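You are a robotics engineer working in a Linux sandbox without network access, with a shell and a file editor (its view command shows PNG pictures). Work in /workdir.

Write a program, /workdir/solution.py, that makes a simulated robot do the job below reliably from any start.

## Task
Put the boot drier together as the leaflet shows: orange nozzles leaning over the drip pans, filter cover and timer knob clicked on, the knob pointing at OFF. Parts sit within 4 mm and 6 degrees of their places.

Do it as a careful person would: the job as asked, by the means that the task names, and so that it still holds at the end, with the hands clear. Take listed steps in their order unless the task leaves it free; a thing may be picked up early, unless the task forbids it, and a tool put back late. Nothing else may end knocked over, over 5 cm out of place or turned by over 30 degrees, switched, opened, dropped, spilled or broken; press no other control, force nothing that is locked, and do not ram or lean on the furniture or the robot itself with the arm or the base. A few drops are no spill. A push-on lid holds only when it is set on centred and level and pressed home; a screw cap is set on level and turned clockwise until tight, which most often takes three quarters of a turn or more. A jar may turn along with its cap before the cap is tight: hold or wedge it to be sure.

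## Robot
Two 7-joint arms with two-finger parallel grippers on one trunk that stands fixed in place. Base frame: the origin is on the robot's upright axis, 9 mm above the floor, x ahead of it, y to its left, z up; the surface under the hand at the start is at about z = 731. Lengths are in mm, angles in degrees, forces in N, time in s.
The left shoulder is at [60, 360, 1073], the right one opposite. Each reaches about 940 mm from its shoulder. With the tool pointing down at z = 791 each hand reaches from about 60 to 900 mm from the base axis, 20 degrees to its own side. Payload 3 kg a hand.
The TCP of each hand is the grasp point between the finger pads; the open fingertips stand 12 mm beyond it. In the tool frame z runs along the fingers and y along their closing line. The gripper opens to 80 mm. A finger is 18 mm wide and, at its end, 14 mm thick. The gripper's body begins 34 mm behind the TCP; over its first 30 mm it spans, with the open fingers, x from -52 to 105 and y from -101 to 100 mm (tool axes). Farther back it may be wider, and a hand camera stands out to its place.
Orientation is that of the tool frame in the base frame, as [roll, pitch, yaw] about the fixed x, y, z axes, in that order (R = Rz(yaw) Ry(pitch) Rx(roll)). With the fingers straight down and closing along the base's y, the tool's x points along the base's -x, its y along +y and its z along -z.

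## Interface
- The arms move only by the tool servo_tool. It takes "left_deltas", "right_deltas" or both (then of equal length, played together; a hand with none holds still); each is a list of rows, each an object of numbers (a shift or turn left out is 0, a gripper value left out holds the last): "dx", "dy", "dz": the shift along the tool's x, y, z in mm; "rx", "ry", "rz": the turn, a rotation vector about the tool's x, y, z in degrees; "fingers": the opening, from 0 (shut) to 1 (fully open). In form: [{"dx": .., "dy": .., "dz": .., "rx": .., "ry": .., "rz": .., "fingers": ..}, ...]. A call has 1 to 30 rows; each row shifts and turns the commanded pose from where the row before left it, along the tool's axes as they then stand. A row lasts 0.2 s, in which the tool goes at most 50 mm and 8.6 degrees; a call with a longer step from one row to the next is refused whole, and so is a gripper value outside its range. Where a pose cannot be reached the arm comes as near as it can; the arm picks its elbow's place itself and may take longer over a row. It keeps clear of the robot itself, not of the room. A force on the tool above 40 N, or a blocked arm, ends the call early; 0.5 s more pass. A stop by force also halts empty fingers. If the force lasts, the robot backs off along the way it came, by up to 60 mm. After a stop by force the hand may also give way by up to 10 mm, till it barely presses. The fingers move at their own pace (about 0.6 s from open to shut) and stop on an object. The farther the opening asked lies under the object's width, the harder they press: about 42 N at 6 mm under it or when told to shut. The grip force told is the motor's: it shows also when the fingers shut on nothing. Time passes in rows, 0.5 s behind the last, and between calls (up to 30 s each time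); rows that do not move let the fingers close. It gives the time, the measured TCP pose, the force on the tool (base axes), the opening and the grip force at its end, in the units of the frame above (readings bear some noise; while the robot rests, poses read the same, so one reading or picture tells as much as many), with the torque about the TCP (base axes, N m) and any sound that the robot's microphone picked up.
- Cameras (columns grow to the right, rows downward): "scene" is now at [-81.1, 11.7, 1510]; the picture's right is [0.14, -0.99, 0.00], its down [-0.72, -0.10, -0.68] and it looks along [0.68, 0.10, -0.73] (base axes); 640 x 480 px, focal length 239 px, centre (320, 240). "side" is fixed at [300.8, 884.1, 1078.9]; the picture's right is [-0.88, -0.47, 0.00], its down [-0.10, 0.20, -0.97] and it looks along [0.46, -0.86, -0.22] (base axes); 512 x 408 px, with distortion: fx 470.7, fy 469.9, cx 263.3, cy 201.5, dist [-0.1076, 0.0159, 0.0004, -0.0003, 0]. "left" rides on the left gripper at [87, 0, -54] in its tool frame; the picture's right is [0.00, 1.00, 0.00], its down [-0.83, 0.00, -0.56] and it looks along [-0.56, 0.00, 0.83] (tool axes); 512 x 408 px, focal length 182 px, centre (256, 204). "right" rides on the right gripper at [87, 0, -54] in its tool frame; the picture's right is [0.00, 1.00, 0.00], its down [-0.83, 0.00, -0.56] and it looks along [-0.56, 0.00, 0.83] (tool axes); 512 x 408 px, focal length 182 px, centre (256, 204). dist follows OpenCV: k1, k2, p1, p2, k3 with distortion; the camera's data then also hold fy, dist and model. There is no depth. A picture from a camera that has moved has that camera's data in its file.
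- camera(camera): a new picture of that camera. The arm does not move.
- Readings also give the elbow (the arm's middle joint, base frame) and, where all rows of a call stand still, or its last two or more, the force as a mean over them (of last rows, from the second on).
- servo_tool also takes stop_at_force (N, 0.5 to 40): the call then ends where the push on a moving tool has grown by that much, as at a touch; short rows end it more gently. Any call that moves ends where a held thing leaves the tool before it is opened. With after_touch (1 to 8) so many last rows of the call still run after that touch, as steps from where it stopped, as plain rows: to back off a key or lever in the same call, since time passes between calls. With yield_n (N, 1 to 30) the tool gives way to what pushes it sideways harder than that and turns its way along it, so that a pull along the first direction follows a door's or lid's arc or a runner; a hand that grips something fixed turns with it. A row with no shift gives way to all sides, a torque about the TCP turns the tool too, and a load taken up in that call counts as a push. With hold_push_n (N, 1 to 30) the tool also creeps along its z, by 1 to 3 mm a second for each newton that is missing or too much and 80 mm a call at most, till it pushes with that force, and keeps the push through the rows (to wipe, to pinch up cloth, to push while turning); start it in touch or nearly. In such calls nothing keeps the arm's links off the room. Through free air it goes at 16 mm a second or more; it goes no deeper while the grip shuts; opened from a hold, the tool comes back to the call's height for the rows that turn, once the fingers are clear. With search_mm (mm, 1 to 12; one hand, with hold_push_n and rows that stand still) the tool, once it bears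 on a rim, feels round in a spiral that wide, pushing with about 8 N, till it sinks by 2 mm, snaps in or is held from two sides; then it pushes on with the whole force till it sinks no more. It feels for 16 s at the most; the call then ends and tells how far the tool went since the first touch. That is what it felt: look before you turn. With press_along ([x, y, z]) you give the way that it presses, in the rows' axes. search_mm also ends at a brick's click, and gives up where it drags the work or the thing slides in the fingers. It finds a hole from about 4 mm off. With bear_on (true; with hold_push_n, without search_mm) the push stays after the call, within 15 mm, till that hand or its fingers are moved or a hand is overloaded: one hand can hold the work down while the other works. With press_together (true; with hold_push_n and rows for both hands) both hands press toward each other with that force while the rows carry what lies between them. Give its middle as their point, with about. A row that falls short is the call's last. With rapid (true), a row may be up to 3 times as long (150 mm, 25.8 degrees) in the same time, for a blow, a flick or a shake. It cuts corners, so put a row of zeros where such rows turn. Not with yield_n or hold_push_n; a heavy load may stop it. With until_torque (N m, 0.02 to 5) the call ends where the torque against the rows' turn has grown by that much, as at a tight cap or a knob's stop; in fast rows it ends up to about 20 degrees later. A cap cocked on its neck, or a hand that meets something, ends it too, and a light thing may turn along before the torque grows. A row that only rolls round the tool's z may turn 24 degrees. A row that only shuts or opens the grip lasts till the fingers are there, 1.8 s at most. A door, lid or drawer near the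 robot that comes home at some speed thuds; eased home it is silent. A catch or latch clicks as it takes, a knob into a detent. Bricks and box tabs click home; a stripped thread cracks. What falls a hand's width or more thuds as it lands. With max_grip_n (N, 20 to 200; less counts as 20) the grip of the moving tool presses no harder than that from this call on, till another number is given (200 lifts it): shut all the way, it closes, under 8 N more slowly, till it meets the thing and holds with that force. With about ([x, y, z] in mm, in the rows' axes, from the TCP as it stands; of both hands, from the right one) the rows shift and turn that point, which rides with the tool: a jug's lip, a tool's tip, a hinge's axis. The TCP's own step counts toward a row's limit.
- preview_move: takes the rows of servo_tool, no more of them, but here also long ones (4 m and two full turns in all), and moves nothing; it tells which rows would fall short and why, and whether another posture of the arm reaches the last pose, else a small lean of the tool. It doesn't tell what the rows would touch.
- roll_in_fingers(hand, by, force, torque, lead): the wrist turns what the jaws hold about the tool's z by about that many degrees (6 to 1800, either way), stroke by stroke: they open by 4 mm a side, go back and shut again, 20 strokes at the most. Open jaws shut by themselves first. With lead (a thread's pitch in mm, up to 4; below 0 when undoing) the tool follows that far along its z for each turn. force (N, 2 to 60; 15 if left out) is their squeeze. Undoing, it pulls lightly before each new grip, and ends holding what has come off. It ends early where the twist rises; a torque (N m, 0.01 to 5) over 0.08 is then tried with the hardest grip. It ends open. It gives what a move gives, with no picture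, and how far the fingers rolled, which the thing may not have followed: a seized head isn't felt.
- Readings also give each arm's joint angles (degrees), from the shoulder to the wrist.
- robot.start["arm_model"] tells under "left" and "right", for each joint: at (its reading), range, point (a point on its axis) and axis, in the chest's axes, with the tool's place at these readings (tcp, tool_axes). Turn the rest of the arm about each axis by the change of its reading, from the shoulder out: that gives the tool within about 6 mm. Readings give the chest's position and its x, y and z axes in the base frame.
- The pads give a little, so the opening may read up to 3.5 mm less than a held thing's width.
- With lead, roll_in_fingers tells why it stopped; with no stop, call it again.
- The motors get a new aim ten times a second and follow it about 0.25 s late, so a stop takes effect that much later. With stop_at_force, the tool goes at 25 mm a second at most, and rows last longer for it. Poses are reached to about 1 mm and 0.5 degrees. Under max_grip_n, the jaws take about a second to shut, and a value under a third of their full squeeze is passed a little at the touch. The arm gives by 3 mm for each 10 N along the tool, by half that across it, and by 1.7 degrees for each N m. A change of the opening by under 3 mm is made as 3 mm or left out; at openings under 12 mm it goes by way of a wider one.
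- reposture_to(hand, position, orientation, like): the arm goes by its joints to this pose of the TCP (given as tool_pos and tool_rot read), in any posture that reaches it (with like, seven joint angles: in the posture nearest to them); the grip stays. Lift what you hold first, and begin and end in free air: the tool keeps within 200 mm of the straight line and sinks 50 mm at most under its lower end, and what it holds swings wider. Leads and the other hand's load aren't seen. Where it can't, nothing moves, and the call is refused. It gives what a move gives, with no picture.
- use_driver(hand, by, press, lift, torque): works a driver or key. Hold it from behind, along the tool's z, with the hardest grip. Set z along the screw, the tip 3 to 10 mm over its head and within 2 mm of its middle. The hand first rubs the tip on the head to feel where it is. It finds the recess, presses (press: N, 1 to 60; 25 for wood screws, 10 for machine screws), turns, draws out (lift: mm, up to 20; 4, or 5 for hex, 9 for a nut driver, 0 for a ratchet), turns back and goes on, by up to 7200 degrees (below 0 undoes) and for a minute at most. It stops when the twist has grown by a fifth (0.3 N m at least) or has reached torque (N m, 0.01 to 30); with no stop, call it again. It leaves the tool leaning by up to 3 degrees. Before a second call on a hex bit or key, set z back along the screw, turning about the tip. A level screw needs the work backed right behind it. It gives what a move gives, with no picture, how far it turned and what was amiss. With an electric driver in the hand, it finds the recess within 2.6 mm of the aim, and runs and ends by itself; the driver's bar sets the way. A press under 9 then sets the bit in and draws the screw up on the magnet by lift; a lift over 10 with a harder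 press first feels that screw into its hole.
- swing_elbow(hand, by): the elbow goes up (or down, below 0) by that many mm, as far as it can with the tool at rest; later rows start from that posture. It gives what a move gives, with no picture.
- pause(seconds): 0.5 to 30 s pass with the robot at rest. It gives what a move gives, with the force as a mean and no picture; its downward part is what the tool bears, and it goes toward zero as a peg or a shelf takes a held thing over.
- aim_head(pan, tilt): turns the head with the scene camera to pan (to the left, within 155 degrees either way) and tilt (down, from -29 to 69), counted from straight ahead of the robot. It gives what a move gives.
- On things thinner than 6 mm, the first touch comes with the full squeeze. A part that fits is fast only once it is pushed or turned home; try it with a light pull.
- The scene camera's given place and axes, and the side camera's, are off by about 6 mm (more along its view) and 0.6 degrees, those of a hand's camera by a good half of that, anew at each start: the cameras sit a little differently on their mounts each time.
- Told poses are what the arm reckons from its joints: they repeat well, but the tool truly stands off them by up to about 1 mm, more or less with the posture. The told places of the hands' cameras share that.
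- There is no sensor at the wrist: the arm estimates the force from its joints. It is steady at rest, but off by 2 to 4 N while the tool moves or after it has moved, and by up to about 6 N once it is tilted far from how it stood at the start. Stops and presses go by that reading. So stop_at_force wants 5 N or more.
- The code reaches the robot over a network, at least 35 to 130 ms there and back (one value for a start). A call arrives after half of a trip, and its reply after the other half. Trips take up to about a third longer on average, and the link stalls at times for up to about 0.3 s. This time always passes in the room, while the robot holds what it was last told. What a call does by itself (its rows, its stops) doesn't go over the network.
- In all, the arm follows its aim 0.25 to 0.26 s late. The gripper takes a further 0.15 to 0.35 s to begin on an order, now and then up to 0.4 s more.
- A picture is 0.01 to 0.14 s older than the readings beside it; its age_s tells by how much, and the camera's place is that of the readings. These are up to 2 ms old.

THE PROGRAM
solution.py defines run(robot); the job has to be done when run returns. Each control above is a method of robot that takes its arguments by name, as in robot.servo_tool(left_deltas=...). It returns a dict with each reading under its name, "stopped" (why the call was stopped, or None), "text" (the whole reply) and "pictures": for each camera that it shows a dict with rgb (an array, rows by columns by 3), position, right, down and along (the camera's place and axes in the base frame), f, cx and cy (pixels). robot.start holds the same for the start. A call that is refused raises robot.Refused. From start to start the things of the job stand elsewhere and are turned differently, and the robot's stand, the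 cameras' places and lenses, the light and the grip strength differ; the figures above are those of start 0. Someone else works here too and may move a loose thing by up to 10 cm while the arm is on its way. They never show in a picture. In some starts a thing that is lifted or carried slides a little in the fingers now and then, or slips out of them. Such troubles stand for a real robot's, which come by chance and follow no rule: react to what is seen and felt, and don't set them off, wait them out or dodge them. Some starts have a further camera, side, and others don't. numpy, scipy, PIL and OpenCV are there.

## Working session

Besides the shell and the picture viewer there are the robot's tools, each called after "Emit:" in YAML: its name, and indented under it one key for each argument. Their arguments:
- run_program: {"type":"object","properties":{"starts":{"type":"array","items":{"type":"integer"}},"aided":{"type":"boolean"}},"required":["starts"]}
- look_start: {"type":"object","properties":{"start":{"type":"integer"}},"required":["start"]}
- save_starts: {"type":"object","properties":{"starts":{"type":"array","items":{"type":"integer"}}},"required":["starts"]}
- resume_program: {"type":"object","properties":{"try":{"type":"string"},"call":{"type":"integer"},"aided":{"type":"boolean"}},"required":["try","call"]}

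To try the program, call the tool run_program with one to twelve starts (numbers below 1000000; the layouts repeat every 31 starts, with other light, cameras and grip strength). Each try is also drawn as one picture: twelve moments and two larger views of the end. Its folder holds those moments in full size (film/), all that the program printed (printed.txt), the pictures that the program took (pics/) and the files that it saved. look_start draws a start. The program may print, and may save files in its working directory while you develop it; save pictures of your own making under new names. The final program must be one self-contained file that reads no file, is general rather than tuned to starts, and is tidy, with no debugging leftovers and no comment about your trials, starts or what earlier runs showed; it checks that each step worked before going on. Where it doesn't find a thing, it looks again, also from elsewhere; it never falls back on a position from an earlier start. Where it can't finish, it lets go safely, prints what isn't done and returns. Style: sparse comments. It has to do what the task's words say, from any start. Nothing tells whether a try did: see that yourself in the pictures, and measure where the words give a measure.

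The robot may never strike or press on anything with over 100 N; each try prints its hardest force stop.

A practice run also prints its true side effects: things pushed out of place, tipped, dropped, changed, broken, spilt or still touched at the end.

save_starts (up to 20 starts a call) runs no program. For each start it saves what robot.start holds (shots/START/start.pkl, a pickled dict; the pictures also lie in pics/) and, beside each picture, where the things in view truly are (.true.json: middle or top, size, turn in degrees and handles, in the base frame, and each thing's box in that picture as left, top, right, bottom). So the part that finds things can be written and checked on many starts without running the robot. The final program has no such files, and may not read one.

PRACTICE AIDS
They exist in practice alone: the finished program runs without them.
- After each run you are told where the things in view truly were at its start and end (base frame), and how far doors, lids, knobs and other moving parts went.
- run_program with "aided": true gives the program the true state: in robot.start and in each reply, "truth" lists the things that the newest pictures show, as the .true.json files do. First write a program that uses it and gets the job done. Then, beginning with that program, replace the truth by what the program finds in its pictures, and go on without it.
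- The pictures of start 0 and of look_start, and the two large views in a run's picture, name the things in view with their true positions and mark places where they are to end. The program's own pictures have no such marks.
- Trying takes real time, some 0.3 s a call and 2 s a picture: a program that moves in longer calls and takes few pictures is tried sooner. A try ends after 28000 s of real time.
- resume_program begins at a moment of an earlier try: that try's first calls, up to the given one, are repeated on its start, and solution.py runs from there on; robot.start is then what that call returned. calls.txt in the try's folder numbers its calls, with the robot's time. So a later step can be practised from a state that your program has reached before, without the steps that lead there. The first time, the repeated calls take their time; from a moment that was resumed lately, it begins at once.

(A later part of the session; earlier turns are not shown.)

```bash
cd /workdir && cat src/10_geometry.py src/20_shapes.py
```

```text
"""Assembles the boot drier: finds the parts by fitting their shapes to the hand cameras'
pictures, then picks, places and checks them in the leaflet's order."""
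import collections
import functools
import itertools

import cv2
import numpy as np
from scipy import ndimage
from scipy.spatial import ConvexHull
from scipy.spatial.transform import Rotation

X, Y, Z = np.eye(3)
HANDS = ("left", "right")


# ---------------------------------------------------------------- geometry

def pose(rot=np.eye(3), at=(0, 0, 0)):
    out = np.eye(4)
    out[:3, :3], out[:3, 3] = rot, at
    return out


def shift(by):
    return pose(at=by)


def turn(vector, about=(0, 0, 0)):
    """A turn by a rotation vector in degrees about a point."""
    rot = cv2.Rodrigues(np.radians(np.asarray(vector, float)))[0]
    return pose(rot, about - rot @ about)


def turn_of(frame):
    return Rotation.from_matrix(frame[:3, :3]).as_rotvec(degrees=True)


def inv(frame):
    return pose(frame[:3, :3].T, -frame[:3, :3].T @ frame[:3, 3])


def apply(frame, points):
    return np.asarray(points) @ frame[:3, :3].T + frame[:3, 3]


def spread(frames, points):
    return points @ frames[:, :3, :3].transpose(0, 2, 1) + frames[:, None, :3, 3]


def norm(vectors):
    return np.linalg.norm(vectors, axis=-1)


def dot(a, b):
    return (a * b).sum(-1)


def unit(vectors):
    return vectors / np.maximum(norm(vectors)[..., None], 1e-9)


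def angle(a, b):
    return np.degrees(np.arccos(np.clip(unit(a) @ unit(b), -1, 1)))


def heading(vector):
    return np.degrees(np.arctan2(vector[1], vector[0]))


def wrap(degrees):
    return (degrees + 180) % 360 - 180


def first(pair):
    return pair[0]


def any_of(options):
    return next(filter(None, options), None)


def oblong(width, depth, radius=0.0, at=(0, 0)):
    """Outline of a rectangle with rounded corners."""
    arc = np.radians([0, 30, 60, 90] if radius else [45])
    corner = np.c_[width / 2 - radius * (1 - np.cos(arc)), depth / 2 - radius * (1 - np.sin(arc))]
    return np.vstack([corner * sign for sign in itertools.product((1, -1), repeat=2)]) + at


def disc(diameter, at=(0, 0)):
    arc = np.radians(np.arange(0, 360, 12))
    return np.c_[np.cos(arc), np.sin(arc)] * diameter / 2 + at


def prism(outline, *heights):
    return np.vstack([np.c_[outline, np.full(len(outline), z)] for z in heights])


def block(xs, ys, zs):
    return np.array(list(itertools.product(xs, ys, zs)), float)


class Convex:
    """A convex hull: its planes, and sample points along its edges."""

    def __init__(self, points):
        hull = ConvexHull(points)
        self.corners = points[hull.vertices]
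        self.planes = np.unique(hull.equations.round(5), axis=0)
        rows = []
        for i, k in itertools.product(range(len(hull.simplices)), range(3)):
            j = hull.neighbors[i, k]
            one, other = hull.equations[[i, j], :3]
            if i < j and one @ other < 0.99999:
                a, b = points[np.delete(hull.simplices[i], k)]
                count = max(1, round(norm(b - a) / 2))
                rows += [[a + (b - a) * (m + 0.5) / count, (b - a) / count, one, other] for m in range(count)]
        self.edges = np.array(rows)

    def span(self, origin, rays):
        slope = rays @ self.planes[:, :3].T + 1e-12
        reach = -(self.planes[:, :3] @ origin + self.planes[:, 3]) / slope
        return np.where(slope < 0, reach, 0).max(1), np.where(slope > 0, reach, np.inf).min(1)

    def distance(self, points):
        return (points @ self.planes[:, :3].T + self.planes[:, 3]).max(1)


class Solid:
    """A painted convex piece, perhaps hollow. Only the edges of crisp pieces are measured."""

    def __init__(self, paint, points, hollow=None, crisp=True, bevel=1.3):
        self.paint, self.crisp = paint, crisp
        self.outer = Convex(points)
        self.inner = None if hollow is None else Convex(hollow)
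        self.centre = (points.min(0) + points.max(0)) / 2
        self.radius = norm(points - self.centre).max()
        self.edges = self.outer.edges
        if self.inner:
            rim = self.inner.edges[self.outer.distance(self.inner.edges[:, 0]) > -0.01].copy()
            rim[:, 2:, :2] *= -1
            self.edges = np.concatenate([self.edges, rim])
        outward = unit(self.edges[:, 2] + self.edges[:, 3])
        cosine = np.maximum((outward * self.edges[:, 2]).sum(1, keepdims=True), 0.6)
        self.edges[:, 0] -= outward * bevel * (1 / cosine - 1)

    def hit(self, origin, rays):
        near, far = self.outer.span(origin, rays)
        if self.inner:
            enter, leave = self.inner.span(origin, rays)
            near = np.where((enter < near + 0.01) & (leave > near), leave + 0.01, near)
        return np.where(near < far, near, np.inf)


class Shape:
    """A rigid thing made of solids, in its own frame."""

    def __init__(self, solids):
        self.solids = solids
        self.corners = np.vstack([s.outer.corners for s in solids])
        self.low, self.high = self.corners.min(0), self.corners.max(0)
        self.centre = (self.low + self.high) / 2
        self.radius = norm(self.corners - self.centre).max()
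        crisp = [s for s in solids if s.crisp]
        self.edges = np.concatenate([s.edges for s in crisp] or [np.zeros((0, 4, 3))])
        self.edge_paint = np.array([s.paint for s in crisp for _ in s.edges], int)

    def skin(self):
        """Points just inside and just outside the surface."""
        thick = 3 + self.radius / 15
        points = np.random.default_rng(0).uniform(self.low - 2 * thick, self.high + 2 * thick, (8000, 3))
        depth = np.min([s.outer.distance(points) for s in self.solids], axis=0) / thick
        return points[(depth > -1.3) & (depth < -0.2)][:150], points[(depth > 0.2) & (depth < 1.3)][:150]

    def cast(self, origin, rays):
        """Distance and paint at which each ray meets the shape."""
        depth, paint = np.full(len(rays), np.inf), np.zeros(len(rays), int)
        for solid in self.solids:
            which = passing(solid.centre - origin, solid.radius, rays)
            if len(which):
                found = solid.hit(origin, rays[which])
                nearer = found < depth[which]
                depth[which[nearer]], paint[which[nearer]] = found[nearer], solid.paint
        return depth, paint


def passing(centre, radius, rays):
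    """Indices of the rays from the origin that pass through a ball."""
    beyond = centre @ centre - radius ** 2
    return np.flatnonzero(rays @ centre > (np.sqrt(beyond) if beyond > 0 else -np.inf))


# ---------------------------------------------------------------- the kit and the hand

TABLE, DARK, GREY, WHITE, ORANGE, BLUE, BROWN, VAGUE, HIDDEN = range(9)
DECK = 52.3
BOOT_PORTS, GLOVE_PORTS = [(-110, 48), (110, 48)], [(-38, 54), (38, 54)]
PAN_BEDS = [(-105, -38), (105, -38)]
FILTER_BED, CEDAR_CUP, SPINDLE = (-30, -42), (0, 8), (40, -46)


def stripes(paint, size, places, height):
    return [Solid(paint, prism(oblong(*size, 0, at), height, height + 0.2), bevel=0) for at in places]


def sleeve(outside, inside, *heights, paint=DARK):
    return Solid(paint, prism(outside, *heights), prism(inside, *heights), crisp=paint != VAGUE)


def horn(radius=2.3):
    rings = [(16.3, 19.9, 39), (17.3, -20, 40), (13.7, -24.7, 87.1), (13.7, -40, 87.1), (14.4, -45.6, 82.2)]
    return np.array([[side * (x - radius + radius * np.cos(up)), y + radius * np.sin(up) * np.cos(around),
                      z + radius * np.sin(up) * np.sin(around)] for x, y, z in rings for side in (-1, 1)
                     for up in np.radians([20, 55, 90]) for around in np.radians(np.arange(0, 360, 30))])


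UNIT = Shape(
    [Solid(GREY, np.vstack([prism(oblong(282, 164, 5.5), 0), prism(oblong(283.8, 163.8, 5.5), DECK - 3.3),
                            prism(oblong(277.2, 157.2, 5.5), DECK)])),
     sleeve(oblong(57.6, 37.7, 4, FILTER_BED), oblong(49.3, 29.7, 0, FILTER_BED), DECK, DECK + 10.2),
     sleeve(disc(33.9, CEDAR_CUP), disc(25, CEDAR_CUP), DECK, DECK + 10.5),
     Solid(VAGUE, prism(disc(6, SPINDLE), DECK, DECK + 10), crisp=False)]
    + [Solid(DARK, prism(oblong(27.7, 37.7, 0, at), DECK, DECK + 17.3)) for at in BOOT_PORTS]
    + [Solid(DARK, prism(oblong(23.7, 19.7, 0, at), DECK, DECK + 15.3)) for at in GLOVE_PORTS]
    + [sleeve(oblong(63, 73, 5, at), oblong(55, 65, 2, at), DECK, DECK + 5, paint=VAGUE) for at in PAN_BEDS])
FILTER = Shape([Solid(WHITE, prism(oblong(50, 30), 0, 22))] + stripes(VAGUE, (5, 28), [(-22.5, 0), (22.5, 0)], 22))
COVER = Shape([sleeve(oblong(64, 44, 4.3), oblong(59, 39), 0, 26), Solid(DARK, prism(oblong(64, 44), 26, 28))]
              + stripes(GREY, (2.25, 32), [(x, 0) for x in range(-24, 25, 6)], 28))
KNOB = Shape([Solid(ORANGE, prism(disc(30), 0, 20), bevel=0.5)])
CEDAR = Shape([Solid(BROWN, prism(disc(26), 0, 26))])
PAN = Shape([Solid(DARK, prism(oblong(54, 64, 5.1), 0, 18))])
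GLOVE_DUCT = Shape([Solid(DARK, prism(oblong(30, 26, 4), 0, 55))])
BOOT_DUCT = Shape([Solid(DARK, prism(oblong(34, 44, 4), 0, 95))])
BLADE = [(15.8, 26.8), (25, 47.4), (23.15, 76), (20.5, 84), (15, 89.1), (8, 91.2)]
PADDLE = Shape([Solid(BLUE, prism(oblong(23.7, 20), 0, 16)), Solid(BLUE, prism(oblong(30, 26), 16, 26.8)),
                Solid(BLUE, np.vstack([block((-x, x), (-8.3, 8.3), [z]) for x, z in BLADE]))])
NOZZLE = Shape([Solid(ORANGE, prism(oblong(27.8, 38), 0, 18)), Solid(ORANGE, prism(oblong(34, 44), 18, 41)),
                Solid(ORANGE, horn())] + stripes(DARK, (18.5, 2.4), [(0, -27.6), (0, -31.9), (0, -36.3)], 89.4))
LEAFLET = Shape([Solid(WHITE, np.vstack([block((-210, 210), (-96, -90), [0]), block((-210, 210), (54, 60), [264])])),
                 Solid(WHITE, block((-210, 210), (-93, 96), (0, 3))),
                 Solid(VAGUE, np.vstack([block((-195, 195), (-90, 92), [3]), block((-195, 195), [58], [260])]),
                       crisp=False)])

FINGER = Shape([Solid(DARK, np.vstack([block((-9.75, 9.75), (1.5, 8.85), [-4.9]),
                                       block((-8.7, 8.7), (1.5, 9.25), [9.75])]), bevel=0)]
               + [Solid(paint, np.vstack(pieces), crisp=False) for paint, *pieces in [
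                   (VAGUE, block((-10, 10), (-2, 1.5), (-5.2, 10))),
                   (GREY, block((-8.7, 8.7), (9, 12.5), (-4.8, 9.6))),
                   (GREY, block((-9.5, 9.5), (8.85, 14), [-4.9]), block((-10, 10), (18, 26), [-21])),
                   (VAGUE, block((-10, 10), (12.5, 15.5), (10, -5)), block((-11, 11), [28], [-21])),
                   (VAGUE, block((-11.5, 11.5), (9, 28), (-36, -21)))]])
PALM = Shape([Solid(VAGUE, block((-21, 21), (-105, 105), (-100, -33)), crisp=False)])
LOOKS = collections.defaultdict(lambda: {DARK: 1}, {
    UNIT: {GREY: 1, DARK: 0.6}, LEAFLET: {GREY: 1, DARK: 0.5}, FILTER: {GREY: 1, DARK: 0.2},
    COVER: {DARK: 1, GREY: 0.8}, KNOB: {ORANGE: 1, BROWN: 0.3}, NOZZLE: {ORANGE: 1, BROWN: 0.3},
    PADDLE: {BLUE: 1}, CEDAR: {BROWN: 1, ORANGE: 0.1}})
```

```bash
cd /workdir && cat src/30_fit.py src/35_seek.py
```

```text
# ---------------------------------------------------------------- fitting shapes to pictures

TABLE_RGB = np.array([170, 160, 110], np.float32)
FREE = 50.0
ON_TABLE, LYING = (FREE, FREE, 0.4, 0.1, 0.1, FREE), (FREE, FREE, 0.4, 0.5, 0.5, FREE)


def contrast_table():
    """For each paint against each other, the colour weights that are larger on the first."""
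    table = np.zeros((VAGUE + 1, VAGUE + 1, 3))
    light, warm, cool = np.ones(3), np.array([1, -1.2, -0.5]), np.array([-1.2, -0.5, 1])
    pairs = {(TABLE, DARK): light, (GREY, DARK): light, (WHITE, DARK): light,
             (ORANGE, DARK): (1, 0, -0.6), (BROWN, DARK): (1, 0, -0.5), (BLUE, DARK): (-0.8, 0, 1),
             (GREY, TABLE): (-0.5, -0.25, 1), (WHITE, TABLE): (-0.45, -0.3, 1), (WHITE, GREY): (1, 0.6, 0),
             (ORANGE, BLUE): (1, 0, -1), (BROWN, BLUE): (1, 0, -1)}
    for ground in (TABLE, GREY, WHITE):
        pairs.update({(ORANGE, ground): warm, (BROWN, ground): warm, (BLUE, ground): cool})
    for (a, b), weights in pairs.items():
        table[a, b] = unit(np.array(weights, float)) * (1.8 if a == BROWN else 1.3 if a == WHITE else 1)
        table[b, a] = -table[a, b]
    return table


CONTRAST = contrast_table()


class Body:
    """A shape at a pose: in the base frame, or in the frame of the hand or body that carries it."""

    def __init__(self, shape, frame, parent=None):
        self.shape, self.frame, self.parent = shape, frame, parent

    @property
    def world(self):
        return self.parent.frame @ self.frame if self.parent else self.frame

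    @property
    def centre(self):
        return apply(self.world, self.shape.centre)

    def attach(self, parent):
        self.frame, self.parent = inv(parent.frame) @ self.world if parent else self.world, parent


class Mount:
    """A camera's pose on its hand, and how many pixels bright areas bleed into dark ones in its pictures."""

    def __init__(self, frame):
        self.frame, self.bleed = frame, 0.54


class View:
    """A hand camera's picture, with the tool's pose and the fingers as they stood."""

    def __init__(self, hand, picture):
        self.hand, self.frame, self.mount = hand, hand.frame, hand.mount
        self.focal, self.middle = picture["f"], np.array([picture["cx"], picture["cy"]]) - 0.5
        self.rgb = balanced(picture["rgb"])
        side = shift(Y * hand.opening / 2)
        self.fingers = [Body(FINGER, side, hand), Body(FINGER, turn(180 * Z) @ side, hand)]
        self.gripper = self.fingers + [Body(PALM, pose(), hand)]

    @property
    def camera(self):
        return self.frame @ self.mount.frame

    def seen(self, body):
        """The body's pose in the camera's frame."""
        return inv(self.mount.frame) @ body.frame if body.parent is self.hand else inv(self.camera) @ body.world

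    def pixels(self, points):
        return self.middle + self.focal * points[..., :2] / np.maximum(points[..., 2:], 1.0)

    def rays(self, pixels):
        return unit(np.c_[(pixels - self.middle) / self.focal, np.ones(len(pixels))])

    def within(self, pixels, margin=3):
        return ((pixels > margin) & (pixels < np.array(self.rgb.shape[1::-1]) - 1 - margin)).all(-1)

    def cast(self, pixels, bodies):
        """Distance and paint that the bodies and the gripper should show at the pixels."""
        rays = self.rays(pixels)
        depth, paint = np.full(len(rays), np.inf), np.full(len(rays), TABLE)
        for body in bodies + self.gripper:
            seen = self.seen(body)
            which = passing(apply(seen, body.shape.centre), body.shape.radius, rays)
            if len(which):
                found, colour = body.shape.cast(inv(seen)[:3, 3], rays[which] @ seen[:3, :3])
                nearer = found < depth[which]
                depth[which[nearer]], paint[which[nearer]] = found[nearer], colour[nearer]
        return depth, paint

    def depths(self, bodies):
        """The distance to the bodies and the gripper at every fourth pixel."""
        coarse = np.mgrid[2:self.rgb.shape[0]:4, 2:self.rgb.shape[1]:4]
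        return self.cast(coarse.reshape(2, -1).T[:, ::-1], bodies)[0].reshape(coarse.shape[1:])

    def paints(self):
        """Each pixel's paint, judged by its colour."""
        rgb = cv2.GaussianBlur(self.rgb, (3, 3), 0.6)
        red, green, blue = np.log(rgb + 8).transpose(2, 0, 1)
        warm, cool, light = red - green, blue - green, rgb.max(2)
        rules = {HIDDEN: ndimage.binary_dilation(self.depths([]) < np.inf, border_value=1).repeat(4, 0).repeat(4, 1),
                 ORANGE: (warm > 0.28) & (cool < -0.52), BROWN: (warm > 0.15) & (cool < -0.22),
                 BLUE: (warm < -0.2) & (cool > 0.1), TABLE: (warm > -0.02) & (cool < -0.21) & (light > 55),
                 DARK: light < 80, GREY: abs(warm) < 0.11}
        return np.select(list(rules.values()), list(rules), VAGUE).astype(np.uint8)

    def paint_at(self, points, screens=()):
        points = apply(inv(self.camera), points)
        column, row = self.pixels(points).round().astype(int).clip(0, np.array(self.paints.shape[::-1]) - 1).T
        if screens:
            return np.where(norm(points) > self.depths(screens)[row // 4, column // 4], HIDDEN, self.paints[row, column])
        return self.paints[row, column]

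    def shows_table_for(self, body):
        """Whether bare table shows where a near body should."""
        near = norm(body.centre - self.camera[:3, 3]) < 400
        return near and (self.paint_at(apply(body.world, body.shape.skin[0])) == TABLE).mean() > 0.5

    def shows_colour_of(self, body, scene):
        """For some pixels where the body should be in plain sight, whether they have its colour."""
        pixels = self.pixels(apply(self.seen(body), body.shape.skin[0]))
        pixels = pixels[self.within(pixels)]
        column, row = pixels[self.cast(pixels, [body])[0] <= self.cast(pixels, scene)[0]].round().astype(int).T
        paints = self.paints[row, column]
        return np.isin(paints[paints != HIDDEN], list(LOOKS[body.shape]))

    def outline(self, body):
        """The body's contours: points in its frame, their pixels, outward normals, paints and lengths."""
        seen, edges = self.seen(body), body.shape.edges
        sight = edges[:, 0] - inv(seen)[:3, 3]
        which = np.flatnonzero((sight * edges[:, 2]).sum(1) * (sight * edges[:, 3]).sum(1) < 0)
        points, steps, one, other = edges[which].transpose(1, 0, 2) @ seen[:3, :3].T
        points = points + seen[:3, 3]
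        pixels = self.pixels(points)
        along = self.pixels(points + steps) - pixels
        normals = unit(along)[:, ::-1] * (1, -1)
        normals *= np.sign(((self.pixels(points + 0.1 * (one + other)) - pixels) * normals).sum(1))[:, None]
        keep = self.within(pixels) & (points[:, 2] > 20)
        return (edges[which[keep], 0], pixels[keep], normals[keep], body.shape.edge_paint[which[keep]],
                norm(along[keep]))


def balanced(rgb):
    """The picture scaled so that the table has its usual colour."""
    rgb = rgb.astype(np.float32)
    some = rgb[:300:4, ::4].reshape(-1, 3)
    red, green, blue = some.T
    wood = (green > 70) & (blue < 0.93 * green) & (blue > 0.4 * green) & (abs(red / (green + 1) - 1.05) < 0.17)
    return rgb * (TABLE_RGB / np.median(some[wood], axis=0)) if wood.sum() > 200 else rgb


def sample(image, pixels):
    pixels = pixels.astype(np.float32)
    return cv2.remap(image, pixels[..., 0], pixels[..., 1], cv2.INTER_LINEAR, borderMode=cv2.BORDER_REPLICATE)


class Trace:
    """Where a picture shows a body's visible contours, sought within some pixels of where they should be."""

    def __init__(self, view, body, scene, reach):
        self.view, self.body = view, body
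        points, pixels, normals, paint, length = view.outline(body)
        distance = norm(apply(view.seen(body), points))
        aside = np.array([[0], [-0.7], [0.7], [1.9]]) + np.array([[0], [0], [1], [1]]) * 0.6 * view.focal / distance
        probes = pixels + aside[..., None] * normals
        depth, shown = (a.reshape(4, -1) for a in view.cast(probes.reshape(-1, 2), scene))
        weights = CONTRAST[paint, shown[2]]
        keep = (depth[0] > distance - 2) & (shown[1] == paint) & (shown[2] == shown[3]) & weights.any(1)
        self.points, self.normals, self.length = points[keep], normals[keep], length[keep]
        self.found, self.weight, self.darker = pixels[keep], np.zeros(keep.sum()), np.zeros(keep.sum())
        if keep.any():
            self.seek(weights[keep], reach)

    def seek(self, weights, reach):
        steps = np.arange(-reach - 1.25, reach + 1.3, 0.5)
        line = self.found[:, None] + steps[:, None] * self.normals[:, None]
        aside = (self.normals[:, ::-1] * (1, -1))[:, None]
        colours = sum(sample(self.view.rgb, line + k * aside) for k in (-1, 0, 1)) / 3
        level = (colours * weights[:, None]).sum(2)
        fall, steps = level[:, :-3] - level[:, 3:], steps[:-3] + 0.75
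        inner = fall[:, 1:-1]
        peaks = np.where((inner >= fall[:, :-2]) & (inner > fall[:, 2:]), np.maximum(inner, 0), 0)
        best = (peaks * np.exp(-0.5 * (steps[1:-1] / reach) ** 2)).argmax(1)
        rows = np.arange(len(best))
        before, peak, after = (fall[rows, best + k] for k in range(3))
        fine = np.clip(0.25 * (after - before) / np.maximum(2 * peak - before - after, 1e-3), -0.5, 0.5)
        self.found = self.found + (steps[best + 1] + fine)[:, None] * self.normals
        inside, outside = (sample(self.view.rgb, (self.found + k * self.normals)[None])[0] for k in (-1.5, 1.5))
        share = (inside - outside) * weights
        darker = (share * (outside - inside) / (outside + inside + 1)).sum(1) / np.maximum(share.sum(1), 5)
        self.darker = np.clip(darker, -1, 1)
        self.found += self.view.mount.bleed * self.darker[:, None] * self.normals
        self.weight = np.clip((peaks[rows, best] - 5) / 15, 0, 1) * self.length

    def misfit(self):
        """Each point's miss in pixels, its place in the base frame, and the miss's gradient there."""
        view, camera = self.view, self.view.camera
        points = apply(view.seen(self.body), self.points)
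        miss = ((view.pixels(points) - self.found) * self.normals).sum(1)
        depth = np.maximum(points[:, 2:], 1.0)
        slope = np.c_[self.normals, -(self.normals * points[:, :2] / depth).sum(1)] * view.focal / depth
        return miss, apply(camera, points), slope @ camera[:3, :3].T


class Unknown:
    """Lets a thing's frame shift and turn about a pivot, as far as the spreads (mm, degrees) make likely."""

    def __init__(self, thing, spread, pivot=None):
        self.thing, self.start, self.spread = thing, thing.frame, np.array(spread, float)
        self.pivot = thing.frame[:3, 3] if pivot is None else np.array(pivot, float)
        self.change = np.zeros(6)

    def step(self, by):
        self.change += by
        self.thing.frame = shift(self.change[:3]) @ turn(self.change[3:], self.pivot) @ self.start

    def jacobian(self, trace, points, slope):
        view, body = trace.view, trace.body
        held = body.parent is view.hand
        if self.thing is body:
            sign, parent = 1, view.frame if held else body.world @ inv(body.frame)
        elif self.thing is body.parent:
            sign, parent = 1, pose()
        elif self.thing is view.mount:
            sign, parent = -1, view.frame
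        elif self.thing is view and not held:
            sign, parent = -1, pose()
        else:
            return None
        arm = points - apply(parent, self.pivot + self.change[:3])
        return sign * np.c_[slope @ parent[:3, :3], np.radians(np.cross(arm, slope) @ parent[:3, :3])]


def fit(views, bodies, unknowns, scene, reaches=(6, 3, 2)):
    """Moves the unknowns till the bodies' contours lie on the pictures' edges. Returns the last traces."""
    prior = np.concatenate([u.spread for u in unknowns]) ** -2
    for reach in reaches:
        traces = [Trace(view, body, scene, reach) for view in views
                  for body in bodies + (view.fingers if any(u.thing is view.mount for u in unknowns) else [])]
        for width in (0.6 * reach, 0.35 * reach, 0.2 * reach):
            normal = np.diag(prior)
            pull = -prior * np.concatenate([u.change for u in unknowns])
            for trace in traces:
                miss, points, slope = trace.misfit()
                blocks = {i: u.jacobian(trace, points, slope) for i, u in enumerate(unknowns)}
                used = [i for i in blocks if blocks[i] is not None]
                if used and len(miss):
                    columns = np.concatenate([np.arange(6) + 6 * i for i in used])
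                    jacobian = np.hstack([blocks[i] for i in used])
                    weighted = jacobian.T * (trace.weight / (1 + (miss / width) ** 2))
                    normal[np.ix_(columns, columns)] += weighted @ jacobian
                    pull[columns] -= weighted @ miss
            for unknown, by in zip(unknowns, np.linalg.solve(normal, pull).reshape(-1, 6)):
                unknown.step(by)
    return traces


def support(traces, body):
    """The share of the body's visible contour that lies on edges, and that contour's length in pixels."""
    mine = [t for t in traces if t.body is body]
    total = sum(t.length.sum() for t in mine)
    good = sum(np.minimum(3 * t.weight, t.length) @ np.exp(-(t.misfit()[0] / 1.1) ** 2) for t in mine)
    return good / max(total, 1.0), total


def find_fingers(views):
    """Finds where a camera really sits on its hand from the fingertips in its pictures."""
    view, mount = views[0], views[0].mount
    light = np.median([v.rgb.mean(2) for v in views], axis=0)
    moves = block(*[np.arange(-15, 15.1, 1.25)] * 3)
    score = 0
    for finger in view.fingers:
        trace = Trace(view, finger, [], 1)
        pixels = view.pixels(apply(view.seen(finger), trace.points) - moves[:, None])
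        score += (sample(light, pixels + 2 * trace.normals) - 2 * sample(light, pixels - 2 * trace.normals)).sum(1)
    mount.frame = mount.frame @ shift(moves[score.argmax()])
    fit(views, [], [Unknown(mount, (2, 2, 2, 0.1, 0.1, 0.1))], [], (4, 2))


def find_mark(views, knob, scene):
    """Turns the knob's frame to where the pictures show its white line. Returns how clear the line is."""
    def paleness(view, points):
        colours = sample(view.rgb, view.pixels(apply(view.seen(knob), points)))
        return colours[..., 2] / (colours[..., 0] + 10)

    def shows_top(view):
        ring = apply(view.seen(knob), prism(disc(22), 20))
        pixels = view.pixels(ring)
        return view.within(pixels).all() and (abs(view.cast(pixels, scene)[0] - norm(ring)) < 1).all()

    views = sorted(filter(shows_top, views), key=lambda view: norm(view.seen(knob)[:3, 3]))
    spins = np.arange(0, 360, 3)
    spokes = np.array([apply(turn(spin * Z), block([0], range(5, 12), [20.4])) for spin in spins])
    score = sum((np.median(paleness(view, spokes), axis=1) / len(views) for view in views), np.zeros(len(spins)))
    score = ndimage.gaussian_filter1d(score - np.median(score), 2, mode="wrap")
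    if score.max() > 0.04:
        knob.frame = knob.frame @ turn(spins[score.argmax()] * Z)
        aside, along = np.arange(-4, 4.1, 0.25), np.arange(4, 11.1, 0.5)
        for _ in range(2 if norm(views[0].seen(knob)[:3, 3]) < 170 else 0):
            pale = paleness(views[0], block(aside, along, [20.4]).reshape(len(aside), -1, 3))
            pale = np.maximum(pale - 0.7 * np.percentile(pale, 30) - 0.3 * pale.max(), 1e-6)
            slope = np.polyfit(along, aside @ pale / pale.sum(0), 1)[0]
            knob.frame = knob.frame @ turn(-np.degrees(np.arctan(slope)) * Z)
    return score.max()


def relief(view, part, scene):
    """How patterned a flat part's top looks in a picture, and how much that picture counts."""
    face = block(*[np.linspace(-0.72, 0.72, 15)] * 2, [1])
    face = face[norm(face[:, :2]) < (0.75 if part.shape is KNOB else 2)]
    points = apply(view.seen(part), face * part.shape.high)
    pixels = view.pixels(points)
    facing = -unit(points.mean(0)) @ view.seen(part)[:3, 2]
    if facing < 0.35 or not view.within(pixels).all() or (view.cast(pixels, scene)[0] < norm(points) - 2).any():
        return 1, 0
    red, green, blue = sample(view.rgb, pixels[None])[0].T
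    level = 255 * blue / (red + 10) if part.shape is KNOB else green
    low, high = np.percentile(level - face @ np.linalg.lstsq(face, level, rcond=None)[0], (3, 97))
    return high - low + 1, np.sqrt(ConvexHull(pixels).volume) * max(part.world[2, 2], 0.2)


def set_right_way_up(views, part, scene):
    """Turns a part's frame over once the pictures show its patterned top where its plain underside should be."""
    frames = {1: part.frame, -1: part.frame @ turn(180 * X, part.shape.centre)}
    for view, sign in itertools.product(views, frames):
        part.frame = frames[sign]
        pattern, weight = relief(view, part, scene)
        part.right_way_up += sign * weight * np.clip(np.log(pattern / part.kind.pattern), -1, 1)
    part.frame, part.right_way_up = frames[-1 if part.right_way_up < 0 else 1], abs(part.right_way_up)


def read_marks(views, part, scene):
    """Settles what a part's outline leaves open."""
    if part.kind.pattern and not part.parent:
        set_right_way_up(views, part, scene)
    if part.shape is KNOB and part.world[2, 2] > 0.9:
        find_mark(views, part, scene)


class Volume:
    """The paints that some pictures show at the nodes of a grid in space."""

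    def __init__(self, views, low, high, pitch, screens=()):
        self.low, self.pitch = np.array(low, float), pitch
        self.size = tuple(np.ceil((high - self.low) / pitch).astype(int))
        self.nodes = nodes = self.low + pitch * np.indices(self.size).reshape(3, -1).T
        self.counts = np.zeros((len(nodes), HIDDEN + 1), np.uint8)
        for view in views:
            self.counts[np.arange(len(nodes)), view.paint_at(nodes, screens)] += 1
        self.seen = np.maximum(len(views) - self.counts[:, HIDDEN], min(len(views), 3)).astype(np.float32)

    def clear(self, bodies):
        taken = distances(self.nodes, bodies, 3) < 3
        self.counts[taken] = 0
        self.counts[taken, TABLE] = self.seen[taken]

    def table_top(self):
        """Places in the grid's lowest layer that lie well within the table's edges, and how far."""
        wood = ndimage.binary_opening((self.counts[:, TABLE] > 0.6 * self.seen).reshape(self.size)[..., 0], iterations=3)
        inset = ndimage.distance_transform_edt(np.pad(ndimage.binary_fill_holes(wood), 1))[1:-1:5, 1:-1:5] * self.pitch
        return self.nodes.reshape(*self.size, 3)[::5, ::5, 0, :2][inset > 80], inset[inset > 80]

    def votes(self, shape, against):
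        weights = {TABLE: -against, GREY: -against / 2, **LOOKS[shape]}
        votes = sum(self.counts[:, paint] * np.float32(w) for paint, w in weights.items()) / self.seen
        return votes.clip(-against / 3, 1).reshape(self.size)

    def footprint(self, shape):
        """The pose, up to a half turn, at which a big thing's foot fits the grid's lowest layer best."""
        margin = int(shape.radius / self.pitch) + 4
        votes = np.pad(self.votes(shape, 2)[..., 0], margin)
        nodes = self.pitch * block(*[np.arange(-margin, margin + 1)] * 2, [0])
        found = []
        for spin in range(-180, 0, 3):
            out = (abs(apply(turn(-spin * Z), nodes)) - shape.high)[:, :2].max(1).reshape(2 * margin + 1, -1)
            inside, around = np.where(out < -15, 0.3, out < 0), (out > 0) & (out < 15)
            scores = cv2.matchTemplate(votes, np.float32(inside / inside.sum() - around / around.sum()), cv2.TM_CCORR)
            cell = np.unravel_index(scores.argmax(), scores.shape)
            found.append((scores[cell], shift(self.low + self.pitch * np.r_[cell, 0]) @ turn(spin * Z)))
        return max(found, key=first)[1]

    def proposals(self, shape, stances, count):
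        """The poses, among all shifts and spins of the stances, at which the colours fit the shape best."""
        margin = int(shape.radius * 1.3 / self.pitch) + 2
        votes = np.pad(self.votes(shape, 0.7), ((margin, margin), (margin, margin), (0, margin)))
        strides, found = np.array(votes.strides) // votes.itemsize, []
        for stance in stances:
            height = apply(stance, shape.centre)[2]
            cells = np.argwhere(votes[:, :, round((height - self.low[2]) / self.pitch)] > 0.3)
            if not len(cells):
                continue
            frames = [turn(spin * Z) @ stance for spin in range(0, 360, 15)]
            frames = [shift(-apply(f, shape.centre) * (1, 1, 0)) @ f for f in frames]
            scores = np.zeros((len(cells), len(frames)))
            for (i, frame), (sign, points) in itertools.product(enumerate(frames), zip((1, -1), shape.skin)):
                steps = ((apply(frame, points) - self.low * Z) / self.pitch).round().astype(int)
                steps = steps[steps[:, 2] >= 0] @ strides
                scores[:, i] += sign * votes.ravel()[(cells @ strides[:2])[:, None] + steps].mean(1)
            places = np.c_[self.low[:2] + (cells - margin) * self.pitch, np.zeros(len(cells))]
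            for _ in range(count):
                cell, i = np.unravel_index(scores.argmax(), scores.shape)
                found.append((scores[cell, i], shift(places[cell]) @ frames[i]))
                scores[norm(places - places[cell]) < 0.7 * shape.radius] = 0
        return [frame for score, frame in sorted(found, key=first, reverse=True) if score > 0.25]

    def judge(self, shape):
        """A function that tells how well the colours fit the shape at each of many poses."""
        votes = np.pad(self.votes(shape, 0.7), 1, constant_values=-0.2)

        def mean_vote(frames, points):
            cells = ((spread(frames, points) - self.low) / self.pitch + 1.5).astype(int)
            return votes.ravel()[np.ravel_multi_index(cells.T, votes.shape, mode="clip")].mean(0)

        return lambda frames: mean_vote(frames, shape.skin[0]) - mean_vote(frames, shape.skin[1])

    def tumbled(self, shape, count):
        """The poses, turned in any way, at which the colours fit the shape best."""
        random, judge = np.random.default_rng(0), self.judge(shape)
        solid = ndimage.uniform_filter(self.votes(shape, 0.7), 5).ravel()
        if solid.max() < 0.3:
            return []
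        middles = random.choice(self.nodes[solid > 0.8 * solid.max()], (40, 60))
        turns = Rotation.random(40 * 60, random).as_matrix().reshape(40, 60, 3, 3)
        for scale, kept in ((1, 24), (0.7, 16), (0.5, 12), (0.3, count), (0.2, count), (0, count)):
            frames = np.tile(np.eye(4), (len(turns), 60, 1, 1))
            frames[..., :3, :3], frames[..., :3, 3] = turns, middles - turns @ shape.centre
            scores = judge(frames.reshape(-1, 4, 4)).reshape(-1, 60)
            rows = np.argsort(-scores.max(1))[:kept]
            best = rows, scores[rows].argmax(1)
            jolts = random.normal(0, scale, (2, 60, 3)) * np.linspace(0, 1, 60)[:, None] ** 0.5
            middles = middles[best][:, None] + 6 * jolts[0]
            turns = Rotation.from_rotvec(0.35 * jolts[1]).as_matrix() @ turns[best][:, None]
        return list(frames[best])
```

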